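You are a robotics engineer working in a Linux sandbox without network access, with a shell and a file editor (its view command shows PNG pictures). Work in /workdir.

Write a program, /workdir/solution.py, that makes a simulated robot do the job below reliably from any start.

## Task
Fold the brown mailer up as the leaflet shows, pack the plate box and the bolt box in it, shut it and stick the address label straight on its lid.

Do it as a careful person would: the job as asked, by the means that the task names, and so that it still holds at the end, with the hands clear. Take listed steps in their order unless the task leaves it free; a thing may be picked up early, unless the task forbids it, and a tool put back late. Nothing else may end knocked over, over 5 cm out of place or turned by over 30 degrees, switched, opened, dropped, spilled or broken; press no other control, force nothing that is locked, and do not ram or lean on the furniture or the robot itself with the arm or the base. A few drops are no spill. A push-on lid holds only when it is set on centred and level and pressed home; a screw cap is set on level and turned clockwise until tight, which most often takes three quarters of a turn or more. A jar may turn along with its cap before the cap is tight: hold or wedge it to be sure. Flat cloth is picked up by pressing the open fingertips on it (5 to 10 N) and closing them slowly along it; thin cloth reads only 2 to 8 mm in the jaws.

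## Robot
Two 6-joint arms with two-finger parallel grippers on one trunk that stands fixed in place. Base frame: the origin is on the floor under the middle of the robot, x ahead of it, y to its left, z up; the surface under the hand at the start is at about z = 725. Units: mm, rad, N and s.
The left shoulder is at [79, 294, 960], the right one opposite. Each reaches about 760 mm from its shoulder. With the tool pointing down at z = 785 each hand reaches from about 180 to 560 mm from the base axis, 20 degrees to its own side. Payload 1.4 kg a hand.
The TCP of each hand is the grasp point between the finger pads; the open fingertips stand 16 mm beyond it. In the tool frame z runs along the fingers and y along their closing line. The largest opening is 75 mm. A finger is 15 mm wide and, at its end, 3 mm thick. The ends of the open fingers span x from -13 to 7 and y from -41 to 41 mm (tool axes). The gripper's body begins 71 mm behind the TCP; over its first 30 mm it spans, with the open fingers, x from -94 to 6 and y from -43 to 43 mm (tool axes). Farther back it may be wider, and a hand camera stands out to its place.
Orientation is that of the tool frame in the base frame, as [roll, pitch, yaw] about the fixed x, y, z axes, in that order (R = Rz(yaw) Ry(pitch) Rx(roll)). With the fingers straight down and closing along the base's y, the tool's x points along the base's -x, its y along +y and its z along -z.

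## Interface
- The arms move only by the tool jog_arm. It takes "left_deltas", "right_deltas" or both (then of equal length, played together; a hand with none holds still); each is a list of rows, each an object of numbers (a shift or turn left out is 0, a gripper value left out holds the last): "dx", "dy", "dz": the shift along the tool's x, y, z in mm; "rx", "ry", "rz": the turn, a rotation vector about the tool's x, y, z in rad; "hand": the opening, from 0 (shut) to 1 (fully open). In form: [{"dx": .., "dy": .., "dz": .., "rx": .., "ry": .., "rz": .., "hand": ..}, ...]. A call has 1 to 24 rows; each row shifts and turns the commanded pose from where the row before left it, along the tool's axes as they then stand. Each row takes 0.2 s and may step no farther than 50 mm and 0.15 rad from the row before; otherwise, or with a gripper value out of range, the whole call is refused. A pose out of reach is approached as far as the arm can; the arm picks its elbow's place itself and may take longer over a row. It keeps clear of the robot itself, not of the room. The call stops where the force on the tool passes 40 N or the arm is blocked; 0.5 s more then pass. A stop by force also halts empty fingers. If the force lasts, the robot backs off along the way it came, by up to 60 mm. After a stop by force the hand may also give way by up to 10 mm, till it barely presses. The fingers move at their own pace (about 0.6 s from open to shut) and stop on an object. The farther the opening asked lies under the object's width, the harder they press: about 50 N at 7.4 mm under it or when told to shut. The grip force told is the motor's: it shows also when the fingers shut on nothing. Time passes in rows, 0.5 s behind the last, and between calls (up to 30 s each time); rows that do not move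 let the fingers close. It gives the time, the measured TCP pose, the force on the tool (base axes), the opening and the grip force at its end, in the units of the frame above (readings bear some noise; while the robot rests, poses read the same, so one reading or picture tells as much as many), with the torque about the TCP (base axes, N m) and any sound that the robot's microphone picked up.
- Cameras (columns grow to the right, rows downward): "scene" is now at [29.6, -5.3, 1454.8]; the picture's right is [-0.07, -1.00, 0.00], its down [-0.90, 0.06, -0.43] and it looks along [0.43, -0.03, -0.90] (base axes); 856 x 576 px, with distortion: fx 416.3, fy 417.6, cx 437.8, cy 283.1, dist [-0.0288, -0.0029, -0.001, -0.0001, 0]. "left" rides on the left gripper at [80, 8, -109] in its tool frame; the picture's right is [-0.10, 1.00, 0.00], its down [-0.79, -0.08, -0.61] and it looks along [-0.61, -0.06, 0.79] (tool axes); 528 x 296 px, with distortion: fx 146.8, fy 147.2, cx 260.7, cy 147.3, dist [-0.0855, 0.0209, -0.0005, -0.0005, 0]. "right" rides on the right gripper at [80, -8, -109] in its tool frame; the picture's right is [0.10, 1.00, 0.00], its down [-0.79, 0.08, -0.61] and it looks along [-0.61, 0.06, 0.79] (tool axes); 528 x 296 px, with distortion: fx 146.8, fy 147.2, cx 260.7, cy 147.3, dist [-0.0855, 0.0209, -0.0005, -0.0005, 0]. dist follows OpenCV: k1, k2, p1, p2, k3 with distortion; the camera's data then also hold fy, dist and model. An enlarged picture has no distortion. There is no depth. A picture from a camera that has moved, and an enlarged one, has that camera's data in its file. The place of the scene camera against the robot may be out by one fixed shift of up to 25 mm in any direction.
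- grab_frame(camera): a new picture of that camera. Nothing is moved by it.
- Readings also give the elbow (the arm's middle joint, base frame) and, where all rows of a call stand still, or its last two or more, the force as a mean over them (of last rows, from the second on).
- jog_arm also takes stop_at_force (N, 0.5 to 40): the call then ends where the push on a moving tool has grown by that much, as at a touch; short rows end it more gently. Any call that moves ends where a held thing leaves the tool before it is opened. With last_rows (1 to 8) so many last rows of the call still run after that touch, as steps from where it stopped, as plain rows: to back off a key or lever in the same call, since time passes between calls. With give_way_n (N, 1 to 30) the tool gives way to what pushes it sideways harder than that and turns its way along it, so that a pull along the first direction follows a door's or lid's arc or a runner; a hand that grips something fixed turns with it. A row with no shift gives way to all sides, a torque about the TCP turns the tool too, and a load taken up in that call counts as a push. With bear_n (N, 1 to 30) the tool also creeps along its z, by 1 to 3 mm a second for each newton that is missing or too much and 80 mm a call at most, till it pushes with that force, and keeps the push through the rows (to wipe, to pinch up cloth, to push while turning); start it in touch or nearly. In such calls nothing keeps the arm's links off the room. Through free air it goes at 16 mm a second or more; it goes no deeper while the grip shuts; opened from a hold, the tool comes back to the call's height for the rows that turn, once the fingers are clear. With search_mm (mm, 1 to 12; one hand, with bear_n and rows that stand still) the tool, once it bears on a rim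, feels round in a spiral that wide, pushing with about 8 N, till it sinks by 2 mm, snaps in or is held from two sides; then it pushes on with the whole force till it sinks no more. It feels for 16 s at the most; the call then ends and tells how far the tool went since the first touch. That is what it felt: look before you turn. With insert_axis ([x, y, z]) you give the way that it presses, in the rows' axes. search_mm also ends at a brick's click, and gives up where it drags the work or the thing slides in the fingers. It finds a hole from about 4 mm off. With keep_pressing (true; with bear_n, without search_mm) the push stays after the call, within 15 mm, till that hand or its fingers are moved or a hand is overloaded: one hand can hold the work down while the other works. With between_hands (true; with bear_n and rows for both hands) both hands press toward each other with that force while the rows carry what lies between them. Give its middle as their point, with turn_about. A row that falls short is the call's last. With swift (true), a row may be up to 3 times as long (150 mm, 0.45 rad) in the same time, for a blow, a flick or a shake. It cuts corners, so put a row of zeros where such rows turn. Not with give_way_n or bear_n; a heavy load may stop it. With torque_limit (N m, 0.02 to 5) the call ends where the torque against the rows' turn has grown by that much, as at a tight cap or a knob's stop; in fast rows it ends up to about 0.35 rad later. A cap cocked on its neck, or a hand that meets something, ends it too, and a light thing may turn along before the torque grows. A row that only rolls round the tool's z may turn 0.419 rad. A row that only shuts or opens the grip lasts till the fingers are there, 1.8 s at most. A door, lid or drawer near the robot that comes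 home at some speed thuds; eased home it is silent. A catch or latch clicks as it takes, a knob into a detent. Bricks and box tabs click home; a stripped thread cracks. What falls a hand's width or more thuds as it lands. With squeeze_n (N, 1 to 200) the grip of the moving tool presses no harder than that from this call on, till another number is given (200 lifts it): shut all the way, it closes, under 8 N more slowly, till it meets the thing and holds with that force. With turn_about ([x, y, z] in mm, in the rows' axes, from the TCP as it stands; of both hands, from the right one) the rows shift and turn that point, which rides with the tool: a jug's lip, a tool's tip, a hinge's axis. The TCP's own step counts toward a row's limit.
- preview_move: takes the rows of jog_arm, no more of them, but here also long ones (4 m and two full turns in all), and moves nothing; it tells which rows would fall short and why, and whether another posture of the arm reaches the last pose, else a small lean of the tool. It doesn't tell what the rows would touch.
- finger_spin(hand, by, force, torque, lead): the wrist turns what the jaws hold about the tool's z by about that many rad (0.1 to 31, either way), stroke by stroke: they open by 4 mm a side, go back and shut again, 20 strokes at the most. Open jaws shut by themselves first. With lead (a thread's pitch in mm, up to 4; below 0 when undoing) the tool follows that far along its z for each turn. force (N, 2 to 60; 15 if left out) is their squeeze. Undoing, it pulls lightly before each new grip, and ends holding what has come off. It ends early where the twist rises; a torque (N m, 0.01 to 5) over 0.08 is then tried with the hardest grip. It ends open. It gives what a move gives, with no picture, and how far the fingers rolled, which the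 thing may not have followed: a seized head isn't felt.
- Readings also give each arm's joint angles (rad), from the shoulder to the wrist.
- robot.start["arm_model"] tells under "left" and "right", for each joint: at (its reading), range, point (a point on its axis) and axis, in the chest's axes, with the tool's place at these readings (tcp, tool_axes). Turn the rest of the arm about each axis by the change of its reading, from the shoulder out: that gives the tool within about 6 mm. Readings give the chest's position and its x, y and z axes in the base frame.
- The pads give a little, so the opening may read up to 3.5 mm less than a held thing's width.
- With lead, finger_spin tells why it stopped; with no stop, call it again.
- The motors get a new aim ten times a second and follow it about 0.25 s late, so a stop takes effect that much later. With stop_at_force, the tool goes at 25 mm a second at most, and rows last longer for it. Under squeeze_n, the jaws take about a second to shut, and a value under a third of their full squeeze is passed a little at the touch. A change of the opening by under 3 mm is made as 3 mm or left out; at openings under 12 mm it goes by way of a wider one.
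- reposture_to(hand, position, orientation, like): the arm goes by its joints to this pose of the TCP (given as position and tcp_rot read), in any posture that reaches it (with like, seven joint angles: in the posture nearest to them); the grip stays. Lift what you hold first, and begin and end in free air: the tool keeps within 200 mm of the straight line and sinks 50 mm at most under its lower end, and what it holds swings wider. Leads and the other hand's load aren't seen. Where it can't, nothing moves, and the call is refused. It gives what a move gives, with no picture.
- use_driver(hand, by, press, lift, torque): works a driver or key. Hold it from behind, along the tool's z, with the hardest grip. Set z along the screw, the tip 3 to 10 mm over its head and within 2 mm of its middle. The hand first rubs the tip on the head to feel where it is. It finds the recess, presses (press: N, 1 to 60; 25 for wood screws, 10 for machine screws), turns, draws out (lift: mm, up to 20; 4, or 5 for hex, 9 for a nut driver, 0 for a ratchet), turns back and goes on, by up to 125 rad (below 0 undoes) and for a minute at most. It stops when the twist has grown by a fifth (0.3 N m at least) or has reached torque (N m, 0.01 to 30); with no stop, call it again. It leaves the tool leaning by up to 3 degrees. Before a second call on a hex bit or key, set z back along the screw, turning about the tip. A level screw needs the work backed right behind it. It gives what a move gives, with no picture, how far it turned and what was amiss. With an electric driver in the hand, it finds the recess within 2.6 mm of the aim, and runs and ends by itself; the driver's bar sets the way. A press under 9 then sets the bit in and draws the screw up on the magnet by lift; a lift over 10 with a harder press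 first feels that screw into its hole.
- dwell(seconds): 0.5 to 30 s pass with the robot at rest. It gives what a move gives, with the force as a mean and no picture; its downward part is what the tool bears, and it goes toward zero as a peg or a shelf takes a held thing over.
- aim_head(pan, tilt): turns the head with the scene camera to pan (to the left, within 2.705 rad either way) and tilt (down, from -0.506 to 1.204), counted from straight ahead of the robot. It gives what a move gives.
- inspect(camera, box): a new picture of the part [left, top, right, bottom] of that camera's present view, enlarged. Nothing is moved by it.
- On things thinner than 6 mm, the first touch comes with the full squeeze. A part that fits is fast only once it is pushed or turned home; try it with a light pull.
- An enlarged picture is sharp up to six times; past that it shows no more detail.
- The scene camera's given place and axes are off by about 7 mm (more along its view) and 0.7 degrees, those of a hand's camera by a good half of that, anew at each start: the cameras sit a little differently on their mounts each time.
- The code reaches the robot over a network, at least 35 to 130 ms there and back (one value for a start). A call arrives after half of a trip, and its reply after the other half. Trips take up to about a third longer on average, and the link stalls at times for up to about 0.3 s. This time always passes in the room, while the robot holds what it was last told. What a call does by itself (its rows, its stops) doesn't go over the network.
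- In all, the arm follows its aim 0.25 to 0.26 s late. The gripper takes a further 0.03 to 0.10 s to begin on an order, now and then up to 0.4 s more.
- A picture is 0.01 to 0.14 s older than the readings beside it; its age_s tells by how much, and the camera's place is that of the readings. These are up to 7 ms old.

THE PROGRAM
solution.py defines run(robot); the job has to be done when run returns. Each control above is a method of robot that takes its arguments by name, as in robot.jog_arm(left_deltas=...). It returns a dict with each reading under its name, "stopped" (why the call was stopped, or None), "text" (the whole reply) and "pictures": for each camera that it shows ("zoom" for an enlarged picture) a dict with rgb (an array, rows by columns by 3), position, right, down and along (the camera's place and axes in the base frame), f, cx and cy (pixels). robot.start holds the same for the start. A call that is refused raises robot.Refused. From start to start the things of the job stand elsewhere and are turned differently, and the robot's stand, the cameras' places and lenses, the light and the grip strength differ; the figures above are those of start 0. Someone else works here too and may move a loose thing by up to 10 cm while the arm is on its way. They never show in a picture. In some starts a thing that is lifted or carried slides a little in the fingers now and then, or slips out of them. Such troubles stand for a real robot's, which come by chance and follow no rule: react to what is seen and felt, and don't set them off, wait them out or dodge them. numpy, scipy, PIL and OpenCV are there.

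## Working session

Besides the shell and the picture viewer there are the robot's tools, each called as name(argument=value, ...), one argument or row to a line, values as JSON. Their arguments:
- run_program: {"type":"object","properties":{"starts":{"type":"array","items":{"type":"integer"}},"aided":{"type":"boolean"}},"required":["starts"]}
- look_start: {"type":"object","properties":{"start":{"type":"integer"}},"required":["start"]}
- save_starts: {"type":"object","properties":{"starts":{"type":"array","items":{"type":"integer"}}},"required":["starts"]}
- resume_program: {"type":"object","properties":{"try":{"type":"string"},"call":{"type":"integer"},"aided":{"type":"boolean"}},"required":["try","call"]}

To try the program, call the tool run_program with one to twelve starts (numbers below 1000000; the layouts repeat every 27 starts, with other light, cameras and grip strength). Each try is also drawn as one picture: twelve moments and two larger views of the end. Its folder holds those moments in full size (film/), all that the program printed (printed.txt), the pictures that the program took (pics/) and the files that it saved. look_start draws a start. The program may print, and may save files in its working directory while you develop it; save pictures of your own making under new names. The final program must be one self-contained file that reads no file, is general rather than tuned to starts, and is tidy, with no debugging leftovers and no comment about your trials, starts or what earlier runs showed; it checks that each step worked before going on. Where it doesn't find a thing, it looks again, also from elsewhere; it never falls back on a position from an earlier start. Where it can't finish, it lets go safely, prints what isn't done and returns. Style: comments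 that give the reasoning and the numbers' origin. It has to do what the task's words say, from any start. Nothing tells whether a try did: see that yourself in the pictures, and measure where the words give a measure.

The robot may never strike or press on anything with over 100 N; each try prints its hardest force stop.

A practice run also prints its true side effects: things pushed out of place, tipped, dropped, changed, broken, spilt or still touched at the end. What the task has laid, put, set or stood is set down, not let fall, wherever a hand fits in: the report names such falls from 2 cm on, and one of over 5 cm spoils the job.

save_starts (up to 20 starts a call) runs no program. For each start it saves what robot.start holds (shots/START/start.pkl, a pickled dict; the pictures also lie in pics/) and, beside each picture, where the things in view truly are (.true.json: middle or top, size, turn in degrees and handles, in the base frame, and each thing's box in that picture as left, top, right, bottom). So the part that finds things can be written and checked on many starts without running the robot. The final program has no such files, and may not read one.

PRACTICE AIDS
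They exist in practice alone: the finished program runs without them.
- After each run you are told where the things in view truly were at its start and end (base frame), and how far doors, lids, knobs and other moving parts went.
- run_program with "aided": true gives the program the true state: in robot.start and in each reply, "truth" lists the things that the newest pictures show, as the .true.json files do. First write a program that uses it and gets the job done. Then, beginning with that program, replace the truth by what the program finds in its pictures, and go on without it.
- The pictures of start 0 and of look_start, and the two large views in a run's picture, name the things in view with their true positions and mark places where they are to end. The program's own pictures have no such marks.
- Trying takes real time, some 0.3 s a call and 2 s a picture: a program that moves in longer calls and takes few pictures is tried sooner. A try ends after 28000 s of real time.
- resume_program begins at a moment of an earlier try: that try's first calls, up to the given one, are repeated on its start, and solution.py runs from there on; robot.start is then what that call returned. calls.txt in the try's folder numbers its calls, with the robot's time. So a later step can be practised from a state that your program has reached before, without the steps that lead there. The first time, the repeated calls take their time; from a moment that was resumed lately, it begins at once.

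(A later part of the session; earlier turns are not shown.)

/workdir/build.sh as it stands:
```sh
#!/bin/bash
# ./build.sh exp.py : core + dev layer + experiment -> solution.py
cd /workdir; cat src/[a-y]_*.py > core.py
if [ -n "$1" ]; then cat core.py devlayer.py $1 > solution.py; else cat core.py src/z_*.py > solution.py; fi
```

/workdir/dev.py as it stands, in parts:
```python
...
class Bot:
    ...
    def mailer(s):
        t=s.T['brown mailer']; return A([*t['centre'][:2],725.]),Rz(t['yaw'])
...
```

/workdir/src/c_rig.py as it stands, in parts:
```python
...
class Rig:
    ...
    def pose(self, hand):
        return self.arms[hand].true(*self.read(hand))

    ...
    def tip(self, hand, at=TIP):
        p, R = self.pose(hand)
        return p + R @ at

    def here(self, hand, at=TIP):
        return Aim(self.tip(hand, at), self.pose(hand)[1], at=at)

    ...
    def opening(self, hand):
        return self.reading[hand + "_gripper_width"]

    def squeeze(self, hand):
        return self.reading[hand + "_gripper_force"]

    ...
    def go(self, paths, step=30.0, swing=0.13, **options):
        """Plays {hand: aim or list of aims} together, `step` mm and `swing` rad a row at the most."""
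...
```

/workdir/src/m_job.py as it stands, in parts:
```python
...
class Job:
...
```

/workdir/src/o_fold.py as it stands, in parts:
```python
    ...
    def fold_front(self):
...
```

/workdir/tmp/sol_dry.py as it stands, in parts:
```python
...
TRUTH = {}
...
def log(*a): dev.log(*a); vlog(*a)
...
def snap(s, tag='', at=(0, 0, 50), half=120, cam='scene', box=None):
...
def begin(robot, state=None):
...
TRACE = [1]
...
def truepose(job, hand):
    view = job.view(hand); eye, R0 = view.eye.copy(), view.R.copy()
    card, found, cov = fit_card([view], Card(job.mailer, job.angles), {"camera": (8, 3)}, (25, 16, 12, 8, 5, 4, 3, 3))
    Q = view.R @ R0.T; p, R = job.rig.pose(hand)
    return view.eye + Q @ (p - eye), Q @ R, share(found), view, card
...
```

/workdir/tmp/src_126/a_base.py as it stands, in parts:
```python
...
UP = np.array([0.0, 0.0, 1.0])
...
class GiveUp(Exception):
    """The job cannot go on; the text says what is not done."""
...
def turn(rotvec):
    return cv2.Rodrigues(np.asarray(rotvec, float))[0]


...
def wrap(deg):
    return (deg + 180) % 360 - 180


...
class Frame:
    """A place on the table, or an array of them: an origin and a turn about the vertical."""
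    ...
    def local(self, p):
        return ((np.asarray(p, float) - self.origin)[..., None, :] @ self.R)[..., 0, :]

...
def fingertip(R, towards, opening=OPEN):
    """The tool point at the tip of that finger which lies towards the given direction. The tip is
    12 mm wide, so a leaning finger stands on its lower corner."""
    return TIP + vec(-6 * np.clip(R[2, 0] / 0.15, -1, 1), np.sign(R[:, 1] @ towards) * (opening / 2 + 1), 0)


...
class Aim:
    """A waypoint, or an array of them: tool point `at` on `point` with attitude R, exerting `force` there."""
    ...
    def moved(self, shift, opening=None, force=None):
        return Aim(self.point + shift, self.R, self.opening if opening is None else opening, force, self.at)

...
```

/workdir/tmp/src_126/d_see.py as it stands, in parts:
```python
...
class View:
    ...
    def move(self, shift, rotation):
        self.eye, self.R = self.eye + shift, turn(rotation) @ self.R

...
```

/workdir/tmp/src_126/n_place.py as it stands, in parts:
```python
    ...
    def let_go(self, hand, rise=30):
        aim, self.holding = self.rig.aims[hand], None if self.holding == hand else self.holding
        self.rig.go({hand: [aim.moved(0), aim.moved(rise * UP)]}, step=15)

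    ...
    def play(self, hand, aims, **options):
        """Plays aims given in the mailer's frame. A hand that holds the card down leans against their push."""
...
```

```bash
cd /workdir && cat > exp.py <<'E'
def tp(job, move, tag):
    hand = move.hand; w = job.rig.opening(hand)
    p, R, sh, view, card = truepose(job, hand)
    out = []
    for (P, Q) in ((p, R), job.rig.pose(hand)):
        i = job.mailer.local(P + Q @ move.inner(w)); o = job.mailer.local(P + Q @ fingertip(move.R, move.hinge.flat, w))
        out.append(f"in {i[0]:.0f},{i[1]:.1f},{i[2]:.1f} out {o[1]:.1f},{o[2]:.1f}")
    log(f"  TP {tag} sh{sh:.2f} w{w:.1f}/{job.rig.squeeze(hand):.0f} true {out[0]} | read {out[1]}")
def trial(self, move, P):
    rig, hand, stand, inner, wide = self.rig, move.hand, move.stand.moved(P['shift'] * move.hinge.flat), move.inner, move.wide
    axis, push = self.mailer.R @ np.cross(move.hinge.flat, move.hinge.raised), -P['push'] * UP
    pull = push - P['pull'] * self.mailer.R @ move.hinge.flat
    close, extra = P['close']
    rolled = lambda angle, opening, force: Aim(pivot.point, turn(axis * np.radians(angle)) @ pivot.R, opening, force, inner(max(opening, move.length + 2)))
    self.play(hand, [stand.moved(8 * UP)], step=8)
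    if P['tp'] > 1: tp(self, move, 'air')
    miss = (stand.point - self.mailer.local(rig.tip(hand, stand.at))) * (1 - UP)
    both = Aim(stand.tcp + move.R @ inner(0) + miss, move.R, wide, at=inner(0))
    self.play(hand, [both.moved(3 * UP), both, both.moved(0, force=-10 * UP)], step=8)
    if P['tp'] > 1: tp(self, move, '10N')
    for _ in range(2):
        rig.go({hand: rig.here(hand, inner(P['frac'] * wide)).moved(0, force=push)}, step=8)
    tp(self, move, '20N')
    rig.go({hand: [rig.aims[hand].moved(0, move.length + close + spare, pull) for spare in (3.5, 3.5, 0, 0)]}, squeeze_n=200)
    tp(self, move, 'seat')
    if P['tp'] > 1: self.snap('seat', cam=hand, box=[150, 60, 380, 215])
    pivot = rig.here(hand, inner(move.length + 2)); seat = rig.opening(hand), rig.squeeze(hand)
    rig.go({hand: [rolled(a, move.length + close - 3.1 * extra, pull) for a in np.linspace(0, 15, P['rows'] + 1)]}, swing=0.14)
    log('TRIAL', json.dumps({**P, 'hand': hand, 'seat': [round(v, 1) for v in seat], 'end': [round(rig.opening(hand), 1), round(rig.squeeze(hand), 1)], 'angle': round([t['now'] for n, t in TRUTH.items() if n.endswith('front wall')][0], 1)}))
    if P['tp'] > 1: tp(self, move, 'rolled'); self.snap('rolled', cam=hand, box=[150, 60, 380, 215])
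    rig.go({hand: [rolled(15, wide, push)] * 2 + [rolled(a, wide, push / 2) for a in (8, 1)]}, swing=0.14)
    self.let_go(hand, 14)
def practise(self, name, move):
    for k, shift in enumerate((0, -4, -8, -12, -6, -10)):
        before = dict(TRUTH['brown mailer'])
        trial(self, move, dict(k=k, frac=0.8, shift=shift, close=(-2.5, 0), pull=9, rows=4, push=20, tp=2 if k in (0, 2) else 1))
        after = TRUTH['brown mailer']
        self.mailer = Frame(self.mailer.origin + (np.array(after['centre']) - before['centre']) * (1 - UP), self.mailer.yaw + wrap(after['yaw'] - before['yaw']))
    raise GiveUp('end')
Job.practise = practise
@guarded
def run(robot):
    job = begin(robot, '/workdir/runs/126_start2/front_wall_stand.pkl'); TRACE[0] = 0
    job.fold_front()
E
./build.sh exp.py; sed -n 1,200p src/a_base.py | sed -n '/^def fingertip/,/^def [a-z]*(/p'; grep -n "def fingertip" -A12 src/*.py | head -30
```

```text
def fingertip(R, towards, opening=OPEN):
    """The tool point at the tip of that finger which lies towards the given direction. The tip is
    12 mm wide, so a leaning finger stands on its lower corner."""
    return TIP + vec(-6 * np.clip(R[2, 0] / 0.15, -1, 1), np.sign(R[:, 1] @ towards) * (opening / 2 + 1), 0)


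def leading(R, push):
src/a_base.py:115:def fingertip(R, towards, opening=OPEN):
src/a_base.py-116-    """The tool point at the tip of that finger which lies towards the given direction. The tip is
src/a_base.py-117-    12 mm wide, so a leaning finger stands on its lower corner."""
src/a_base.py-118-    return TIP + vec(-6 * np.clip(R[2, 0] / 0.15, -1, 1), np.sign(R[:, 1] @ towards) * (opening / 2 + 1), 0)
src/a_base.py-119-
src/a_base.py-120-
src/a_base.py-121-def leading(R, push):
src/a_base.py-122-    """The point of the shut fingertips (12 by 5 mm) that comes first in the direction `push`."""
src/a_base.py-123-    return TIP + np.clip(unit(push) @ R / 0.3, -1, 1) * (6, 2.5, 0)
src/a_base.py-124-
src/a_base.py-125-
src/a_base.py-126-def _attitudes(step=13):
src/a_base.py-127-    tilts = np.arange(0, 80, step)
```

resume_program(
  try="126_start2",
  call=164,
  aided=true,
)

```text
start 2: the program ran to its end; ended at 418 s after 81 calls; force stops 0; side effects: kit box is still touched; picture: runs/127_start2/film.png
truly, at the start (base frame, mm): brown mailer middle [465.0, 60.0, 726.0], turned -48.0 degrees; plate box middle [396.0, 341.0, 735.0], turned 65.0 degrees; brown mailer inside top [468.0, 62.0, 728.0], turned -48.0 degrees; bolt box middle [546.0, 464.0, 734.0], turned -98.0 degrees; address label middle [326.0, -228.0, 800.0], turned -117.0 degrees; brown mailer front wall middle [396.0, -2.0, 726.0], turned to 0.0 degrees (shut 90.0, open 0.0); brown mailer left front ear middle [308.0, 97.0, 726.0], turned to -0.0 degrees (shut 90.0, open 0.0); label feeder middle [367.0, -249.0, 762.0], turned -117.0 degrees; brown mailer right front ear middle [486.0, -100.0, 726.0], turned to -0.0 degrees (shut 90.0, open 0.0); brown mailer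 left inner wall middle [325.0, 215.0, 726.0], turned to 0.0 degrees (shut 90.0, open 0.0); brown mailer left wall top middle [348.0, 190.0, 726.0], turned to 0.0 degrees (shut 90.0, open 0.0); brown mailer left outer wall middle [371.0, 164.0, 726.0], turned to 0.0 degrees (shut 90.0, open 0.0); brown mailer left back ear middle [445.0, 220.0, 726.0], turned to 0.0 degrees (shut 90.0, open 0.0); brown mailer right outer wall middle [559.0, -44.0, 726.0], turned to 0.0 degrees (shut 90.0, open 0.0); brown mailer right wall top middle [582.0, -70.0, 726.0], turned to 0.0 degrees (shut 90.0, open 0.0); brown mailer back wall middle [534.0, 122.0, 726.0], turned to -0.0 degrees (shut 90.0, open 0.0)
truly, at the end (base frame, mm): brown mailer middle [522.0, 23.0, 726.0], turned -54.0 degrees; plate box middle [396.0, 341.0, 735.0], turned 65.0 degrees; brown mailer inside top [525.0, 25.0, 728.0], turned -54.0 degrees; bolt box middle [546.0, 464.0, 734.0], turned -98.0 degrees; address label middle [326.0, -228.0, 800.0], turned -117.0 degrees; brown mailer front wall middle [447.0, -32.0, 727.0], turned to 0.0 degrees (shut 90.0, open 0.0); brown mailer left front ear middle [370.0, 76.0, 727.0], turned to 0.0 degrees (shut 90.0, open 0.0); brown mailer right outer wall middle [604.0, -90.0, 727.0], turned to 0.4 degrees (shut 90.0, open 0.0); brown mailer right front ear middle [526.0, -138.0, 727.0], turned to 0.0 degrees (shut 90.0, open 0.0); brown mailer right wall top middle [625.0, -118.0, 727.0], turned to -0.2 degrees (shut 90.0, open 0.0); brown mailer left outer wall middle [439.0, 136.0, 727.0], turned to 0.1 degrees (shut 90.0, open 0.0); brown mailer back wall middle [597.0, 78.0, 727.0], turned to 0.0 degrees (shut 90.0, open 0.0); brown mailer right back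 ear middle [674.0, -30.0, 727.0], turned to 0.0 degrees (shut 90.0, open 0.0); brown mailer left wall top middle [419.0, 164.0, 727.0], turned to -0.2 degrees (shut 90.0, open 0.0); brown mailer right inner wall middle [644.0, -145.0, 736.0], turned to 16.7 degrees (shut 90.0, open 0.0); brown mailer left inner wall middle [399.0, 192.0, 732.0], turned to 9.5 degrees (shut 90.0, open 0.0)
truly, parts that move: brown mailer front wall turns from 90 (shut) to 0 (open) degrees: 0 at the start, 0 to 0.6 on the way, 0 at the end; brown mailer left front ear turns from 90 (shut) to 0 (open) degrees: -0 at the start, -0 to -0 on the way, 0 at the end; brown mailer right front ear turns from 90 (shut) to 0 (open) degrees: -0 at the start, -0 to 0.5 on the way, 0 at the end; brown mailer left inner wall turns from 90 (shut) to 0 (open) degrees: 0 at the start, 0 to 9.5 on the way, 9.5 at the end; brown mailer left wall top turns from 90 (shut) to 0 (open) degrees: 0 at the start, -0.3 to 0.2 on the way, -0.2 at the end; brown mailer left outer wall turns from 90 (shut) to 0 (open) degrees: 0 at the start, 0 to 0.1 on the way, 0.1 at the end; brown mailer left back ear turns from 90 (shut) to 0 (open) degrees: 0 at the start, 0 to 0 on the way, 0 at the end; brown mailer right outer wall turns from 90 (shut) to 0 (open) degrees: 0 at the start, 0 to 0.4 on the way, 0.4 at the end
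```

```bash
cd /workdir && grep -E "TP|TRIAL|CRASH" runs/127_start2/log.txt | cut -c1-220
```

```text
  TP air sh0.52 w74.5/0 true in -45,-51.8,12.5 out -128.2,8.7 | read in -45,-53.0,15.3 out -129.5,12.3
  TP 10N sh0.52 w74.3/0 true in -49,-52.4,1.8 out -128.7,-1.1 | read in -49,-55.1,3.0 out -131.3,1.0
  TP 20N sh0.22 w74.3/0 true in -68,-74.6,-33.7 out -150.8,-28.5 | read in -55,-58.5,-2.2 out -134.8,-2.8
  TP seat sh0.47 w62.6/14 true in -52,-60.6,-0.0 out -125.1,-2.5 | read in -55,-57.5,-0.3 out -122.1,-2.0
TRIAL {"k": 0, "frac": 0.8, "shift": 0, "close": [-2.5, 0], "pull": 9, "rows": 4, "push": 20, "tp": 2, "hand": "left", "seat": [62.6, 14.3], "end": [58.8, 0.1], "angle": 0.6}
  TP rolled sh0.49 w58.8/0 true in -50,-61.0,1.2 out -120.7,12.5 | read in -55,-55.6,-0.3 out -115.3,11.3
  TP 20N sh0.16 w74.3/0 true in -73,-80.2,-44.2 out -156.3,-39.0 | read in -54,-55.5,-1.6 out -131.7,0.1
  TP seat sh0.47 w58.8/0 true in -50,-57.5,-0.6 out -118.3,-0.8 | read in -54,-55.1,-0.5 out -115.9,-0.0
TRIAL {"k": 1, "frac": 0.8, "shift": -4, "close": [-2.5, 0], "pull": 9, "rows": 4, "push": 20, "tp": 1, "hand": "left", "seat": [58.8, 0.1], "end": [58.0, 0.1], "angle": 0.0}
  TP air sh0.51 w75.0/0 true in -49,-45.9,12.3 out -122.9,9.6 | read in -47,-47.7,14.0 out -124.7,12.0
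  TP 10N sh0.50 w74.8/0 true in -47,-45.9,3.3 out -122.6,1.3 | read in -47,-48.4,4.0 out -125.2,2.8
  TP 20N sh0.19 w74.5/0 true in -74,-79.2,-44.6 out -155.4,-38.4 | read in -54,-53.1,-2.0 out -129.5,-0.2
  TP seat sh0.48 w59.8/3 true in -50,-52.6,1.6 out -114.4,1.5 | read in -55,-51.7,-0.1 out -113.4,0.4
TRIAL {"k": 2, "frac": 0.8, "shift": -8, "close": [-2.5, 0], "pull": 9, "rows": 4, "push": 20, "tp": 2, "hand": "left", "seat": [59.8, 2.8], "end": [58.2, 0.1], "angle": 0.0}
  TP rolled sh0.49 w58.2/0 true in -50,-53.1,1.8 out -111.7,15.7 | read in -54,-49.7,-0.1 out -108.2,14.0
  TP 20N sh0.09 w74.8/0 true in -65,-75.2,-35.8 out -151.5,-28.0 | read in -56,-48.8,-1.9 out -125.5,0.0
  TP seat sh0.48 w60.3/3 true in -53,-46.4,2.9 out -108.6,3.1 | read in -56,-46.5,-0.3 out -108.8,0.1
TRIAL {"k": 3, "frac": 0.8, "shift": -12, "close": [-2.5, 0], "pull": 9, "rows": 4, "push": 20, "tp": 1, "hand": "left", "seat": [60.3, 3.1], "end": [58.4, 0.1], "angle": 0.0}
  TP 20N sh0.15 w74.8/0 true in -70,-78.1,-42.0 out -154.5,-35.3 | read in -56,-53.3,-2.0 out -130.1,-0.1
  TP seat sh0.48 w59.8/2 true in -53,-53.2,2.6 out -114.9,2.6 | read in -57,-53.1,-0.1 out -114.8,0.3
TRIAL {"k": 4, "frac": 0.8, "shift": -6, "close": [-2.5, 0], "pull": 9, "rows": 4, "push": 20, "tp": 1, "hand": "left", "seat": [59.8, 2.2], "end": [58.4, 0.1], "angle": 0.0}
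  TP 20N sh0.13 w74.8/0 true in -70,-77.0,-41.4 out -153.5,-34.7 | read in -55,-48.8,-2.1 out -125.5,-0.2
  TP seat sh0.47 w60.5/5 true in -50,-49.9,2.0 out -112.4,2.1 | read in -55,-48.9,-0.2 out -111.3,0.4
TRIAL {"k": 5, "frac": 0.8, "shift": -10, "close": [-2.5, 0], "pull": 9, "rows": 4, "push": 20, "tp": 1, "hand": "left", "seat": [60.5, 4.6], "end": [58.4, 0.0], "angle": 0.0}
CRASH GiveUp('end') run:2924 fold_front:1891 start_flap:1872 practise:2919
```

View /workdir/runs/127_start2/strip0.jpg

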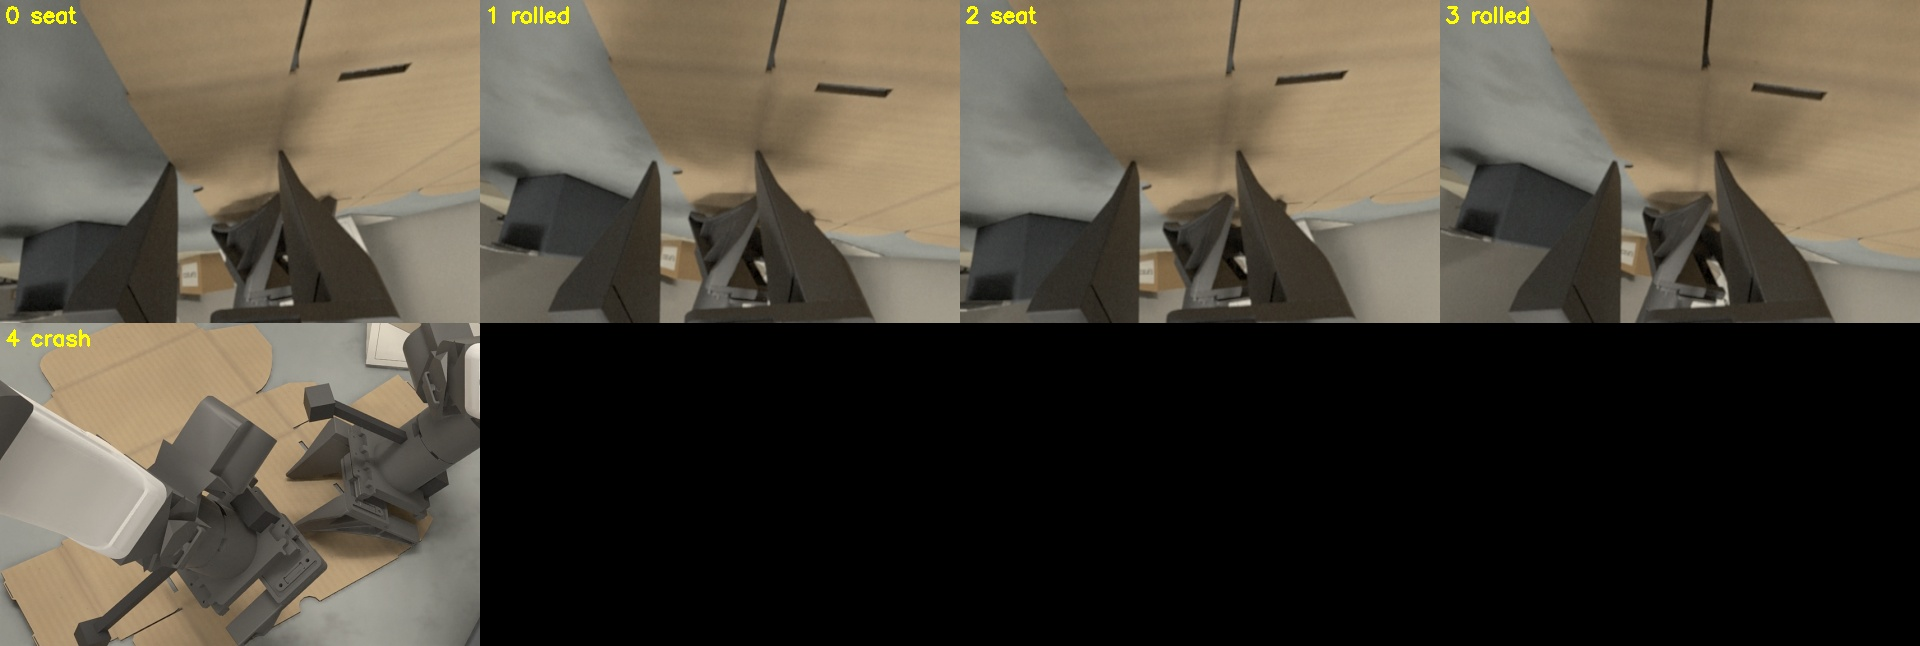

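```bash
cd /workdir && for r in runs/12[56]_start*; do echo "$r $(sed -n '/front wall stand/,$p' $r/log.txt | grep -m1 holder) | $(grep -c 'front wall stand RETRY' $r/log.txt) $(grep TRIAL $r/log.txt | python3 -c "
import sys,json
L=[json.loads(l[6:]) for l in sys.stdin]; print(sum(d['angle']>9 for d in L),len(L))")"; done; grep -n "def hand_balls" -A28 src/a_base.py
```

```text
runs/125_start1    holder left free 41 apart 38 at [-65.  17.   3.] z [ 2. -4. -9.] x [ 5. -8.  4.] | 2 0 0
runs/125_start13  | 0 0 0
runs/125_start14  | 0 0 0
runs/125_start2  | 0 0 0
runs/125_start20  | 0 0 0
runs/125_start22    holder right free 27 apart 41 at [43.  0.  3.] z [-6.  0. -8.] x [-8.  0.  6.] | 0 0 0
runs/125_start25    holder left free 24 apart 45 at [-46.   0.   3.] z [ 5. -3. -8.] x [ 7. -4.  6.] | 0 0 0
runs/125_start26  | 0 0 0
runs/125_start3  | 0 0 0
runs/125_start4  | 0 0 0
runs/125_start6    holder right free 18 apart 38 at [58. 12.  3.] z [-4.  2. -9.] x [-8.  5.  4.] | 2 0 0
runs/125_start8    holder left free 24 apart 45 at [-46.   0.   3.] z [ 5. -3. -8.] x [ 7. -4.  6.] | 0 0 0
runs/126_start12    holder right free 24 apart 40 at [73.  9.  3.] z [-4.  0. -9.] x [-9.  0.  4.] | 1 6 9
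runs/126_start13  | 0 0 0
runs/126_start18    holder right free 21 apart 41 at [43.  0.  3.] z [-6.  0. -8.] x [-8.  0.  6.] | 0 19 22
runs/126_start2    holder right free 28 apart 35 at [ 44. -12.   3.] z [-5.  3. -8.] x [-7.  4.  6.] | 5 0 22
runs/126_start21    holder right free 27 apart 37 at [ 43. -19.   3.] z [-6.  0. -8.] x [-8.  0.  6.] | 1 0 1
runs/126_start23    holder right free 24 apart 40 at [73.  9.  3.] z [-4.  0. -9.] x [-9.  0.  4.] | 1 0 1
runs/126_start25    holder left free 22 apart 39 at [-47.   0.   3.] z [ 6.  0. -8.] x [8. 0. 6.] | 0 14 22
runs/126_start3    holder right free 26 apart 40 at [43.  0.  3.] z [-6.  0. -8.] x [-8.  0.  6.] | 0 4 22
runs/126_start4    holder right free 27 apart 41 at [43.  0.  3.] z [-6.  0. -8.] x [-8.  0.  6.] | 0 16 22
runs/126_start5    holder left free 24 apart 45 at [-46.   0.   3.] z [ 5. -3. -8.] x [ 7. -4.  6.] | 0 15 22
runs/126_start6    holder right free 19 apart 43 at [74.  0.  3.] z [-4.  2. -9.] x [-8.  5.  4.] | 1 7 20
runs/126_start7    holder right free 27 apart 41 at [43.  0.  3.] z [-6.  0. -8.] x [-8.  0.  6.] | 0 22 22
250:def hand_balls(opening):
251-    """Balls (x, y, z, radius; tool frame) that fill fingers, slide, motor and camera."""
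252-    finger = [(1, 1, 13, 3), (-4, 3, 0, 6), (-2, 4, -15, 7), (-20, 4, -12, 6), (-2, 7, -32, 9),
253-              (-22, 7, -32, 9), (-42, 6, -32, 8)]
254-    balls = [(x, s * (opening / 2 + y), z, r) for x, y, z, r in finger for s in (-1, 1)]
255-    balls += [(x, s * (opening / 2 + 10), -58, 13) for x in (-6, -32, -58, -85) for s in (-1, 1)]
256-    balls += [(x, y, -86, 20) for x in (-12, -44, -76) for y in (-26, 0, 26)]
257-    balls += [(-44, 0, -120, 34), (-44, 0, -166, 40), (10, 0, -127, 9), (35, 0, -127, 9),
258-              (60, 0, -127, 9), (86, 0, -126, 22)]
259-    return np.array(balls, float)
260-
261-
262-LINKS = 11       # so many of an arm's balls, the last, fill the wrist's motor and the links
263-
264-
265-def arm_balls(arm, p, R, opening):
266-    """Centres (leading shape of p, ball, 3) and radii of the balls that fill a whole arm."""
267-    hand = np.vstack([hand_balls(opening), arm.load])
268-    joints = arm.solve(p, R)[2]
269-    t = np.linspace(0.2, 1, 5)[:, None]
270-    links = [joints[..., i, None, :] * (1 - t) + joints[..., i + 1, None, :] * t for i in (0, 1)]
271-    shoulder, elbow, joint, wrist = np.moveaxis(joints, -2, 0)
272-    motor = wrist + 65 * unit(np.cross(wrist - joint, np.cross(elbow - shoulder, joint - elbow)))
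273-    centres = p[..., None, :] + hand[:, :3] @ np.swapaxes(R, -1, -2)
274-    return np.concatenate([centres, motor[..., None, :]] + links, -2), np.r_[hand[:, 3], 35, np.full(10, 42.0)]
275-
276-
277-def gap(a, b):
278-    """The least distance between two sets of balls."""
```

```bash
cd /workdir && for s in 3 6 25; do grep TRIAL runs/126_start$s/log.txt | python3 -c "
import sys,json
print(' | '.join(f\"f{d['frac']} s{d['shift']} c{d['close'][0]},{d['close'][1]} p{d['pull']}/{d['push']} {d['seat'][0]:.0f}/{d['seat'][1]:.0f} a{d['angle']:.0f}\" for d in [json.loads(l[6:]) for l in sys.stdin]))"; echo; done; sed -n '/^class Arm/,/^def hand_balls/p' src/a_base.py
```

```text
f0.8 s2.5 c3.6,1 p0/20 66/4 a0 | f0.3 s2.5 c-2.5,0 p5/16 60/6 a0 | f0.8 s0 c3.6,1 p0/20 66/5 a0 | f0.3 s2.5 c-2.5,0 p5/16 60/4 a0 | f0.3 s-2.5 c0.5,0 p0/16 64/8 a0 | f0.55 s-2.5 c-2.5,0 p0/20 62/12 a0 | f0.55 s2.5 c-2.5,0 p5/16 60/4 a0 | f0.8 s-2.5 c0.5,1 p0/20 64/10 a0 | f0.55 s-2.5 c3.6,1 p0/20 68/9 a13 | f0.55 s2.5 c0.5,0 p9/16 63/4 a0 | f0.55 s0 c0.5,0 p0/20 64/6 a0 | f0.8 s2.5 c3.6,1 p9/16 66/4 a0 | f0.8 s0 c-2.5,0 p0/16 61/10 a0 | f0.8 s2.5 c0.5,1 p9/20 64/5 a13 | f0.3 s0 c3.6,1 p5/16 66/3 a0 | f0.8 s2.5 c3.6,1 p0/20 67/4 a0 | f0.3 s0 c-2.5,0 p9/20 61/9 a13 | f0.55 s-2.5 c0.5,1 p9/20 64/11 a0 | f0.3 s-2.5 c-2.5,0 p0/16 61/8 a0 | f0.3 s0 c-2.5,0 p5/16 60/5 a0 | f0.8 s-2.5 c3.6,1 p9/20 67/8 a14 | f0.55 s-2.5 c0.5,0 p0/20 64/7 a0

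f0.55 s-2.5 c-2.5,0 p5/16 62/11 a13 | f0.3 s0 c3.6,1 p9/16 67/6 a0 | f0.8 s0 c0.5,1 p5/20 65/12 a14 | f0.8 s0 c0.5,0 p0/20 64/12 a0 | f0.55 s-2.5 c0.5,0 p5/20 64/7 a0 | f0.3 s-2.5 c0.5,1 p5/20 64/9 a14 | f0.3 s0 c3.6,1 p9/16 66/5 a0 | f0.3 s-2.5 c3.6,1 p0/20 67/6 a0 | f0.3 s-2.5 c0.5,0 p5/20 63/5 a0 | f0.55 s2.5 c0.5,0 p9/16 64/6 a1 | f0.3 s0 c0.5,0 p9/16 64/8 a0 | f0.55 s0 c0.5,1 p5/20 64/6 a14 | f0.3 s-2.5 c0.5,0 p0/16 63/3 a0 | f0.8 s-2.5 c-2.5,0 p9/20 62/13 a14 | f0.55 s-2.5 c0.5,0 p5/16 64/8 a0 | f0.8 s0 c-2.5,0 p9/20 61/9 a13 | f0.3 s-2.5 c0.5,0 p0/20 64/9 a0 | f0.55 s0 c-2.5,0 p5/16 61/6 a0 | f0.8 s-2.5 c0.5,1 p5/16 64/8 a0 | f0.3 s-2.5 c0.5,0 p9/16 63/5 a12

f0.55 s0 c3.6,1 p0/16 67/7 a0 | f0.8 s-2.5 c0.5,0 p5/20 66/14 a14 | f0.3 s-2.5 c-2.5,0 p0/16 62/10 a0 | f0.3 s0 c0.5,1 p0/20 65/10 a14 | f0.55 s0 c0.5,0 p0/20 65/13 a14 | f0.55 s2.5 c3.6,1 p9/20 67/3 a14 | f0.55 s2.5 c0.5,0 p0/20 64/6 a0 | f0.3 s2.5 c3.6,1 p9/20 67/6 a13 | f0.3 s2.5 c0.5,1 p0/16 64/4 a0 | f0.55 s0 c0.5,1 p5/16 64/6 a14 | f0.3 s2.5 c-2.5,0 p0/16 61/10 a12 | f0.8 s0 c0.5,0 p0/20 64/9 a12 | f0.8 s2.5 c0.5,1 p9/20 65/10 a13 | f0.3 s2.5 c0.5,1 p5/16 63/4 a-0 | f0.3 s-2.5 c-2.5,0 p9/16 62/12 a13 | f0.55 s-2.5 c-2.5,0 p5/20 61/8 a13 | f0.8 s2.5 c0.5,1 p5/20 64/9 a13 | f0.55 s2.5 c0.5,0 p9/20 64/6 a13 | f0.3 s0 c0.5,0 p0/16 64/6 a0 | f0.55 s0 c0.5,0 p0/16 64/7 a0 | f0.55 s0 c0.5,0 p5/20 65/9 a13 | f0.55 s2.5 c0.5,0 p0/20 64/5 a0

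class Arm:
    """Kinematics of one arm, with its link lengths taken from robot.start["arm_model"]."""

    JOINTS = [0, 1, 3, 4, 5, 6]       # the third of the seven readings is no joint and stays 0
    # N m per rad: the torque read over how far each joint stays behind its command.
    # The links bend by another 6 % of that, which only the hand's camera shows.
    STIFFNESS = vec(80, 80, 80, 10, 10, 10) / 1.06

    # What the calibration may find, as standard deviations: offsets of the six joints (degrees), a shift
    # of the whole arm (mm), and the hand camera's shift (mm) and turn (degrees) on its mount.
    SLACK = vec(1, 1, 1, 4, 4, 4, 10, 10, 10, 3, 3, 3, 0.4, 0.4, 0.4)

    def __init__(self, model, chest):
        self.errors = np.zeros(len(self.SLACK))
        self.load = np.zeros((0, 4))       # balls that fill what the hand carries
        pick = lambda key: np.array(model[key], float)[self.JOINTS]
        self.rest, self.range = pick("at"), pick("range")
        self.points, self.axes = pick("point") + chest, unit(pick("axis"))
        self.crosses = np.cross(np.eye(3), self.axes[:, None])
        self.tcp = np.array(model["tcp"]) + chest
        u, _, v = np.linalg.svd(np.array(model["tool_axes"]).T)
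        self.R = u @ v
        # With all joints at zero the arm stands upright, which lays its lengths bare.
        p, R, pts, axs = self.chain(np.zeros(6))
        self.sign = -np.sign(axs[0, 2])
        self.foot, self.shoulder = pts[0], pts[1]
        self.upper = np.linalg.norm(pts[2] - pts[1])
        fore = pts[3] - pts[2]
        self.fore, self.crank = np.linalg.norm(fore), np.arctan2(fore[0], fore[2])
        wrist = vec(pts[5, 0], pts[4, 1], pts[4, 2])
        self.neck, self.wrist = np.linalg.norm(wrist - pts[3]), R.T @ (wrist - p)

    def chain(self, q):
        """TCP poses and the joints' points and axes, for joint angles of any leading shape."""
        R, t, pts, axs = np.eye(3) + 0 * q[..., :1, None], 0 * q[..., :3], [], []
        for i, (point, axis, cross) in enumerate(zip(self.points, self.axes, self.crosses)):
            pts.append(R @ point + t)
            axs.append(R @ axis)
            angle = q[..., i, None, None] - self.rest[i]
            R = R + R @ (np.sin(angle) * cross + (1 - np.cos(angle)) * (cross @ cross))
            t = pts[-1] - R @ point
        return R @ self.tcp + t, R @ self.R, np.stack(pts, -2), np.stack(axs, -2)

    def solve(self, p, R, true=True):
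        """Joint readings for true (or read) TCP poses of any leading shape, their least distance from a
        limit (negative if out of reach), and the places of shoulder, elbow, wrist pitch joint and wrist."""
        dot = lambda a, b: (a * b).sum(-1)
        offsets, shift = np.radians(self.errors[:6]) * true, self.errors[6:9] * true
        wrist = p - shift + R @ self.wrist
        azimuth = np.arctan2(wrist[..., 1] - self.foot[1], wrist[..., 0] - self.foot[0])
        out = np.stack([np.cos(azimuth), np.sin(azimuth), 0 * azimuth], -1)
        across = np.cross(UP, out)
        z, x = R[..., 2], R[..., 0]
        pitch = np.arctan2(dot(z, out), z[..., 2]) % (2 * np.pi)
        neck = np.sin(pitch)[..., None] * out + np.cos(pitch)[..., None] * UP
        joint = wrist - self.neck * neck
        shoulder = vec(*self.foot[:2], self.shoulder[2]) + (self.shoulder[0] - self.foot[0]) * out
        r, h = dot(joint - shoulder, out), (joint - shoulder)[..., 2]
        bend = (r * r + h * h - self.upper ** 2 - self.fore ** 2) / (2 * self.upper * self.fore)
        gamma = np.arccos(np.clip(bend, -1, 1))
        q2 = np.arctan2(r, h) - np.arctan2(self.fore * np.sin(gamma), self.upper + self.fore * np.cos(gamma))
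        q3 = gamma - self.crank
        x0 = np.cos(pitch)[..., None] * out - np.sin(pitch)[..., None] * UP
        q = np.stack([-self.sign * azimuth, q2, q3, pitch - q2 - q3,
                      np.arccos(np.clip(-self.sign * dot(z, across), -1, 1)),
                      -self.sign * np.arctan2(dot(np.cross(x0, x), z), dot(x0, x))], -1) - offsets
        margin = np.minimum(q - self.range[:, 0], self.range[:, 1] - q).min(-1)
        # A nearly stretched elbow counts as a limit too: there the arm cannot push along itself.
        margin = np.minimum(margin, 3 * (0.94 - bend))
        elbow = shoulder + self.upper * (np.sin(q2)[..., None] * out + np.cos(q2)[..., None] * UP)
        return q, margin, np.stack([shoulder, elbow, joint, wrist], -2) + shift

    def place(self, q, errors=None):
        """The true pose at these joint readings."""
        errors = self.errors if errors is None else errors
        p, R = self.chain(q + np.radians(errors[:6]))[:2]
        return p + errors[6:9], R

    def true(self, p, R, errors=None):
        """The true pose for a pose as it is read."""
        q = self.solve(p, R, False)[0]
        (p0, R0), (p1, R1) = self.chain(q)[:2], self.place(q, errors)
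        return p + p1 - p0, R1 @ R0.T @ R

    def command(self, aim):
        """The pose to command so that the soft joints, once bent, give the aim's pose and force."""
        q = self.solve(aim.tcp, aim.R)[0]
        p0, R0, pts, axs = self.chain(q + np.radians(self.errors[:6]))
        levers = np.cross(axs, (aim.point - self.errors[6:9])[..., None, :] - pts)
        p1, R1 = self.chain(q + (levers * aim.force[..., None, :]).sum(-1) / 1000 / self.STIFFNESS)[:2]
        return aim.tcp + p1 - p0 - self.errors[6:9], R1 @ np.swapaxes(R0, -1, -2) @ aim.R


def hand_balls(opening):
```

```bash
cd /workdir && cat src/p_pack.py src/q_shut.py
```

```text
    # ------------------------------------------------------------ packing

    def remember(self, name, block):
        """Notes where a thing is. What lies in or on the mailer is in nothing's way."""
        self.blocks[name] = block
        self.things.pop(name, None)
        if not self.contains(block):
            self.things[name] = block.points()
            if name == "label":
                self.things["feeder"] = Block(block(0, FEEDER_BEHIND, -FEEDER[2] / 2), block.R, FEEDER).points()

    def contains(self, block):
        return (np.abs(self.mailer.local(block.centre)[:2]) < (100, 60)).all()

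    def sight(self, names, camera="scene"):
        """Looks for the named things. Gives those that the camera does not show."""
        missing, card = [], Card(self.mailer, self.angles)
        view = self.view(camera, hidden_by=card) if names else None
        for name in names:
            block = locate_thing(view, name, self.table + FEEDER[2] * (name == "label"))
            if block is None:
                missing.append(name)
                continue
            if self.contains(block):
                # There it lies on the mailer's floor or lid, and so elsewhere on the same line of sight.
                z = self.table + (LABEL_SPOT[2] if name == "label" else CARD + block.size[2] / 2)
                block = Block(view.on_level(view.project(block.centre), z)[0], block.R, block.size)
            if camera == "scene":
                block = fit_block(self.view(camera, block.points(), card), name, block, (5, 5, 0, 0, 0, 3), (6, 4, 3, 2, 2))[0]
            if name not in self.blocks or np.linalg.norm(block.centre - self.blocks[name].centre) > 4:
                self.note(f"sight {name} {camera} {block.centre} {block.yaw:.1f} local {self.mailer.local(block.centre)} {wrap(2 * (block.yaw - self.mailer.yaw)) / 2:.1f}")
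            self.remember(name, block)
        return missing

    def survey(self, names):
        """Finds the named things, moving the arms out of the camera's way as need be."""
        for aside in (400, 120, 560):
            for hand in {"right" if name == "label" else "left" for name in names} - {self.holding}:
                self.travel(hand, self.home(hand, aside))
            names = self.sight(names)
            if not names:
                return
        for name in names:
            if name not in self.blocks or not self.peep(name):
                raise GiveUp(f"the {name} is not to be seen")

    def peep(self, name):
        """Looks with a hand's camera round where a thing was last seen; the standing lid may hide it."""
        hand = "right" if name == "label" else "left"
        if hand == self.holding:
            self.release()
        tree, upright = self.obstacles(), ATTITUDES[ATTITUDES[:, 2, 2] < -0.85]
        for shift in ((0, 0), (60, 0), (-60, 0), (0, 80), (0, -80)):
            aims = [Aim(self.blocks[name].centre + vec(*shift, height), R, OPEN) for R in upright for height in (90, 140)]
            room = np.minimum(self.clearance(hand, aims, tree), 200 * self.rig.margin(hand, *stack(aims)))
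            if room.max() > 15:
                self.travel(hand, aims[np.argmax(np.minimum(room, 30) - [30 * aim.R[2, 2] for aim in aims])])
                self.rig.wait(0.5)
                if not self.sight([name], hand):
                    return True
        return False

    def shove(self, name, shift):
        """Draws a box along by a fingertip on its top."""
        block = self.blocks[name]
        cloud, top = self.things.pop(name, None), block(0, 0, block.size[2] / 2)
        tree, parts = self.obstacles(), np.linspace(0, 1, int(np.linalg.norm(shift) / 25) + 2)
        way = lambda R, parts: [Aim(top + part * shift, R, 0, at=fingertip(R, UP, -2)) for part in parts]

        def room(R):
            aims = way(R, (0, 1))
            aims += [aims[0].moved(45 * UP), aims[1].moved(30 * UP)]
            return min(100 * self.reach("left", aims), self.clearance("left", aims, tree).min() + 8, 20) - 15 * R[2, 2]
        aims = way(max(ATTITUDES[ATTITUDES[:, 2, 2] < -0.6], key=room), parts)
        self.note(f"shove {name} {shift} room {room(aims[0].R):.0f}")
        if cloud is not None:
            self.things[name] = cloud
        self.travel("left", aims[0].moved(45 * UP))
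        self.draw({"left": aims})
        self.remember(name, Block(block.centre + shift, block.R, block.size))

    def fetch(self, name):
        """Draws a box that cannot be gripped where it lies to a free place, about 400 mm from the arm's foot."""
        cloud, centre = self.things.pop(name), self.blocks[name].centre
        tree, self.things[name] = self.obstacles(), cloud

        def worth(shift):
            free = [min(tree.query(cloud[::3] + part * shift)[0].min(), 60) for part in (0.1, 0.3, 0.5, 0.7, 1)]
            off = abs(np.linalg.norm((centre + shift - self.rig.arms["left"].foot)[:2]) - 400)
            return 10 * min(*free, 15) + 2 * free[-1] - off - 5 * max(self.edge + 15 - cloud[:, 0].min() - shift[0], 0)
        self.shove(name, max((length * vec(cos(a), sin(a), 0) for length in (50, 90, 130) for a in range(0, 360, 20)), key=worth))

    def choose_grip(self, name):
        """The left hand's grip (an aim in the box's own axes) and the box's turn in the mailer that leave
        most room, and the room that the grip has on the table."""
        block, best, cloud = self.blocks[name], (-np.inf,), self.things.pop(name)
        tree, way = self.obstacles(), lowering(name)
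        for lean, end, along in itertools.product(range(-40, 41, 10), (0, 180), (-20, -10, 0, 10, 20)):
            grip = box_grip(name, lean, end, along)
            picks = [grip.placed(block).moved(up * UP) for up in (0, 60)]
            room = min(self.clearance("left", picks, tree, table=False).min(), 100 * self.reach("left", picks))
            for flip in (0, 180):
                puts = [grip.placed(Block(place.centre, place.R @ yawed(flip), place.size)).moved(0, block.size[1] + 4) for place in way]
                rooms = room, self.room("left", puts, ("lid", "tuck", "left wing", "right wing")), 4 * self.room("left", puts, PANELS) + 20
                score = sum(min(r, 25) + 4 * min(r - 10, 0) for r in rooms) - 0.2 * abs(along) - 0.15 * abs(lean)
                if score > best[0]:
                    best = score, grip, yawed(flip), room, rooms, (lean, end, along, flip)
        self.note("grip", name, best[5], np.array(best[4]))
        self.things[name] = cloud
        return best[1:4]

    def pick(self, name):
        """Grips the box where it lies. Gives it as a block in the tool's frame, and its turn in the mailer."""
        rig, fetched = self.rig, 0
        for _ in range(6):
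            self.survey([name])
            if self.contains(self.blocks[name]):
                raise Blocked(f"the {name} is in the mailer")
            block, (grip, flip, room) = self.blocks[name], self.choose_grip(name)
            if room < 8 - 4 * fetched:
                self.fetch(name)
                fetched += 1
                continue
            self.travel("left", grip.placed(block).moved(50 * UP))
            mend = rig.settle("left", grip.placed(block).moved(50 * UP))
            view = self.view("left")
            seen, matched, _ = fit_block(view, name, block, (8, 8, 0, 0, 0, 4))
            self.note(f"hover {(seen.centre - block.centre) * 10} {seen.yaw - block.yaw:.1f} share {matched:.2f}")
            self.seen_block(view, seen)
            # Otherwise it has been moved since the scene camera saw it.
            if matched > 0.7:
                break
        else:
            raise Blocked(f"the {name} cannot be gripped")
        rig.go({"left": [mend(grip.placed(seen).moved(up * UP)) for up in (20, 0)]}, step=10)
        rig.go({"left": [rig.aims["left"].moved(0, 0)] * 6}, squeeze_n=20)
        self.trace("gripped", "left")
        p, R = rig.pose("left")
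        held = Block((seen.centre - p) @ R * (1, 0, 1), grip.R.T, seen.size)
        self.check_grip(held)
        del self.things[name]
        return held, flip

    def check_grip(self, held):
        # The pads give, so the opening reads up to 3.5 mm less than the box's width (task sheet).
        if abs(self.rig.opening("left") - held.size[1] + 1) > 5:
            raise Blocked("the box is not between the fingers")

    def put_in(self, name, held, flip):
        rig, way = self.rig, lowering(name)
        carrying = lambda place: Aim(place.centre, place.R @ flip @ held.R.T, 0, at=held.centre)
        rig.go({"left": rig.aims["left"].moved(30 * UP)}, step=10)
        self.check_grip(held)
        self.carry("left", held, carrying(way[0]).moved(15 * UP))
        self.check_grip(held)
        # It may have slid and turned between the fingers.
        p, R = rig.pose("left")
        view = self.view("left")
        seen, matched, _ = fit_block(view, name, Block(p + R @ held.centre, R @ held.R, held.size), (12, 1, 4, 1, 6, 1), (20, 12, 8, 5, 3, 2, 2))
        self.note(f"held {held.centre * 10} {(seen.centre - p) @ R * 10} {np.degrees(rotvec(held.R.T @ R.T @ seen.R))} share {matched:.2f}")
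        self.seen_block(view, seen)
        if matched > 0.7:
            held = Block((held.centre + ((seen.centre - p) @ R - held.centre) * 0.8) * (1, 0, 1), R.T @ seen.R, held.size)
        aims = [carrying(place).placed(self.mailer) for place in way]
        mend = rig.settle("left", aims[1])
        rig.go({"left": [mend(aim) for aim in aims[2:]]}, step=5)
        self.check_grip(held)
        self.trace(f"down {self.mailer.local(rig.tip('left', held.centre))}", "left")
        rig.go({"left": [rig.aims["left"].moved(0, held.size[1] + 6)] * 3}, squeeze_n=200)
        last = rig.aims["left"]
        rig.go({"left": [last.moved(25 * last.R @ held.R[:, 2]), mend(aims[0]).moved(0, last.opening)]}, step=10)
        self.packed.add(name)

    def pack(self, name):
        rig, way = self.rig, lowering(name)
        self.arrange(*[{"left": [box_grip(name, lean, end, 0).placed(place) for place in way[::2]]} for lean in (-20, 0, 20) for end in (0, 180)])
        if self.contains(self.blocks[name]):
            self.hold_wall()
            self.shove(name, self.mailer(way[-1].centre * (1, 1.2, 0)) - self.blocks[name](0, 0, 0) * (1 - UP) - self.table * UP)
            self.packed.add(name)
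            return
        self.release()
        held, flip = self.pick(name)
        origin = rig.aims["left"]
        try:
            self.put_in(name, held, flip)
        except Blocked:
            # A box that is still in the hand goes back to where it lay.
            if abs(rig.opening("left") - held.size[1] + 1) < 4:
                rig.go({"left": rig.here("left").moved(50 * UP)}, step=10)
                self.carry("left", held, origin.moved(30 * UP).placed(self.mailer.inverse()))
                rig.go({"left": origin}, step=8)
            raise

    def stowed(self, name):
        """Whether the box lies in the mailer, clear of where wings, tuck and second box have to go."""
        if self.sight([name]) or self.dry:
            # The walls may hide it; then it counts that it was let go inside.
            return name in self.packed
        points = self.mailer.local(self.blocks[name].points())
        return np.abs(points[:, 0]).max() < 94 and points[:, 1].max() < 66 and points[:, 1].min() > (5 if name == "plate box" else -54)

    def carry(self, hand, held, goal):
        self.rig.arms[hand].load = np.array([(*p, 5) for p in held.points(20)])
        try:
            self.approach(hand, goal)
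        finally:
            self.rig.arms[hand].load = np.zeros((0, 4))

    def seen_block(self, view, block):
        pass

    # ------------------------------------------------------------ shutting

    def fold_wing(self, hand):
        rig = self.rig
        self.arrange(WingFold(hand, self.angles).work)
        self.release()
        move = WingFold(hand, self.angles)
        grip = lambda *a: move.grip(*a).placed(self.mailer)
        self.approach(hand, move.grip(move.first, 40, 55))
        mend = rig.settle(hand, grip(move.first, 40))
        rig.go({hand: [mend(grip(move.first))] * 3}, squeeze_n=200)
        self.trace("pinched", hand)
        rig.go({hand: [mend(grip(a)) for a in np.linspace(move.first, move.over, 20)]}, swing=0.14)
        rig.wait(5)
        self.trace("over", hand)
        rig.go({hand: [grip(a) for a in np.linspace(move.over, 88, 8)] + [grip(88, 36)] * 2 + [grip(88, 36, 55)]}, swing=0.14)
        self.angles[f"{hand} wing"] = 86

    def fold_tuck(self):
        self.hold_wall()
        move = TuckFold(self.angles)
        self.travel("left", move.entry[0].placed(self.mailer))
        self.play("left", move.entry[1:], step=15)
        self.play("left", move.arc[:1] * 3, squeeze_n=200)
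        self.trace("pinched", "left")
        self.play("left", move.arc, step=30, swing=0.09)
        self.rig.wait(7)
        self.trace("over", "left")
        self.play("left", move.forward, step=20)
        self.rig.wait(3)
        self.play("left", move.out, step=15)
        self.angles = {**self.angles, "lid": -2, "tuck": 68}

    def fold_lid(self):
        self.hold_wall()
        move = LidFold(dict(self.angles))
        self.travel("left", move.entry.placed(self.mailer))
        self.play("left", move.bend, step=10)
        self.angles.update({"lid": 10, "tuck": move.BENT})
        self.trace("bent", "left")
        self.release()
        self.track("left", move.carry, 3, step=12)
        self.trace("carried", "left")
        self.play("left", move.roll, swing=0.08)
        self.trace("rolled", "left")
        self.track("left", move.press, step=8)
        self.play("left", [move.pressing(90, 90, 62, force) for force in (8, 8, 14, 14)])
        self.rig.wait(5)
        self.trace(f"pressed {self.mailer.local(self.rig.tip('left', self.rig.aims['left'].at))}", "left")
        self.angles.update({"lid": 90, "tuck": 90})
        self.let_go("left", 110)

    def trace(self, tag, hand):
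        pass
```

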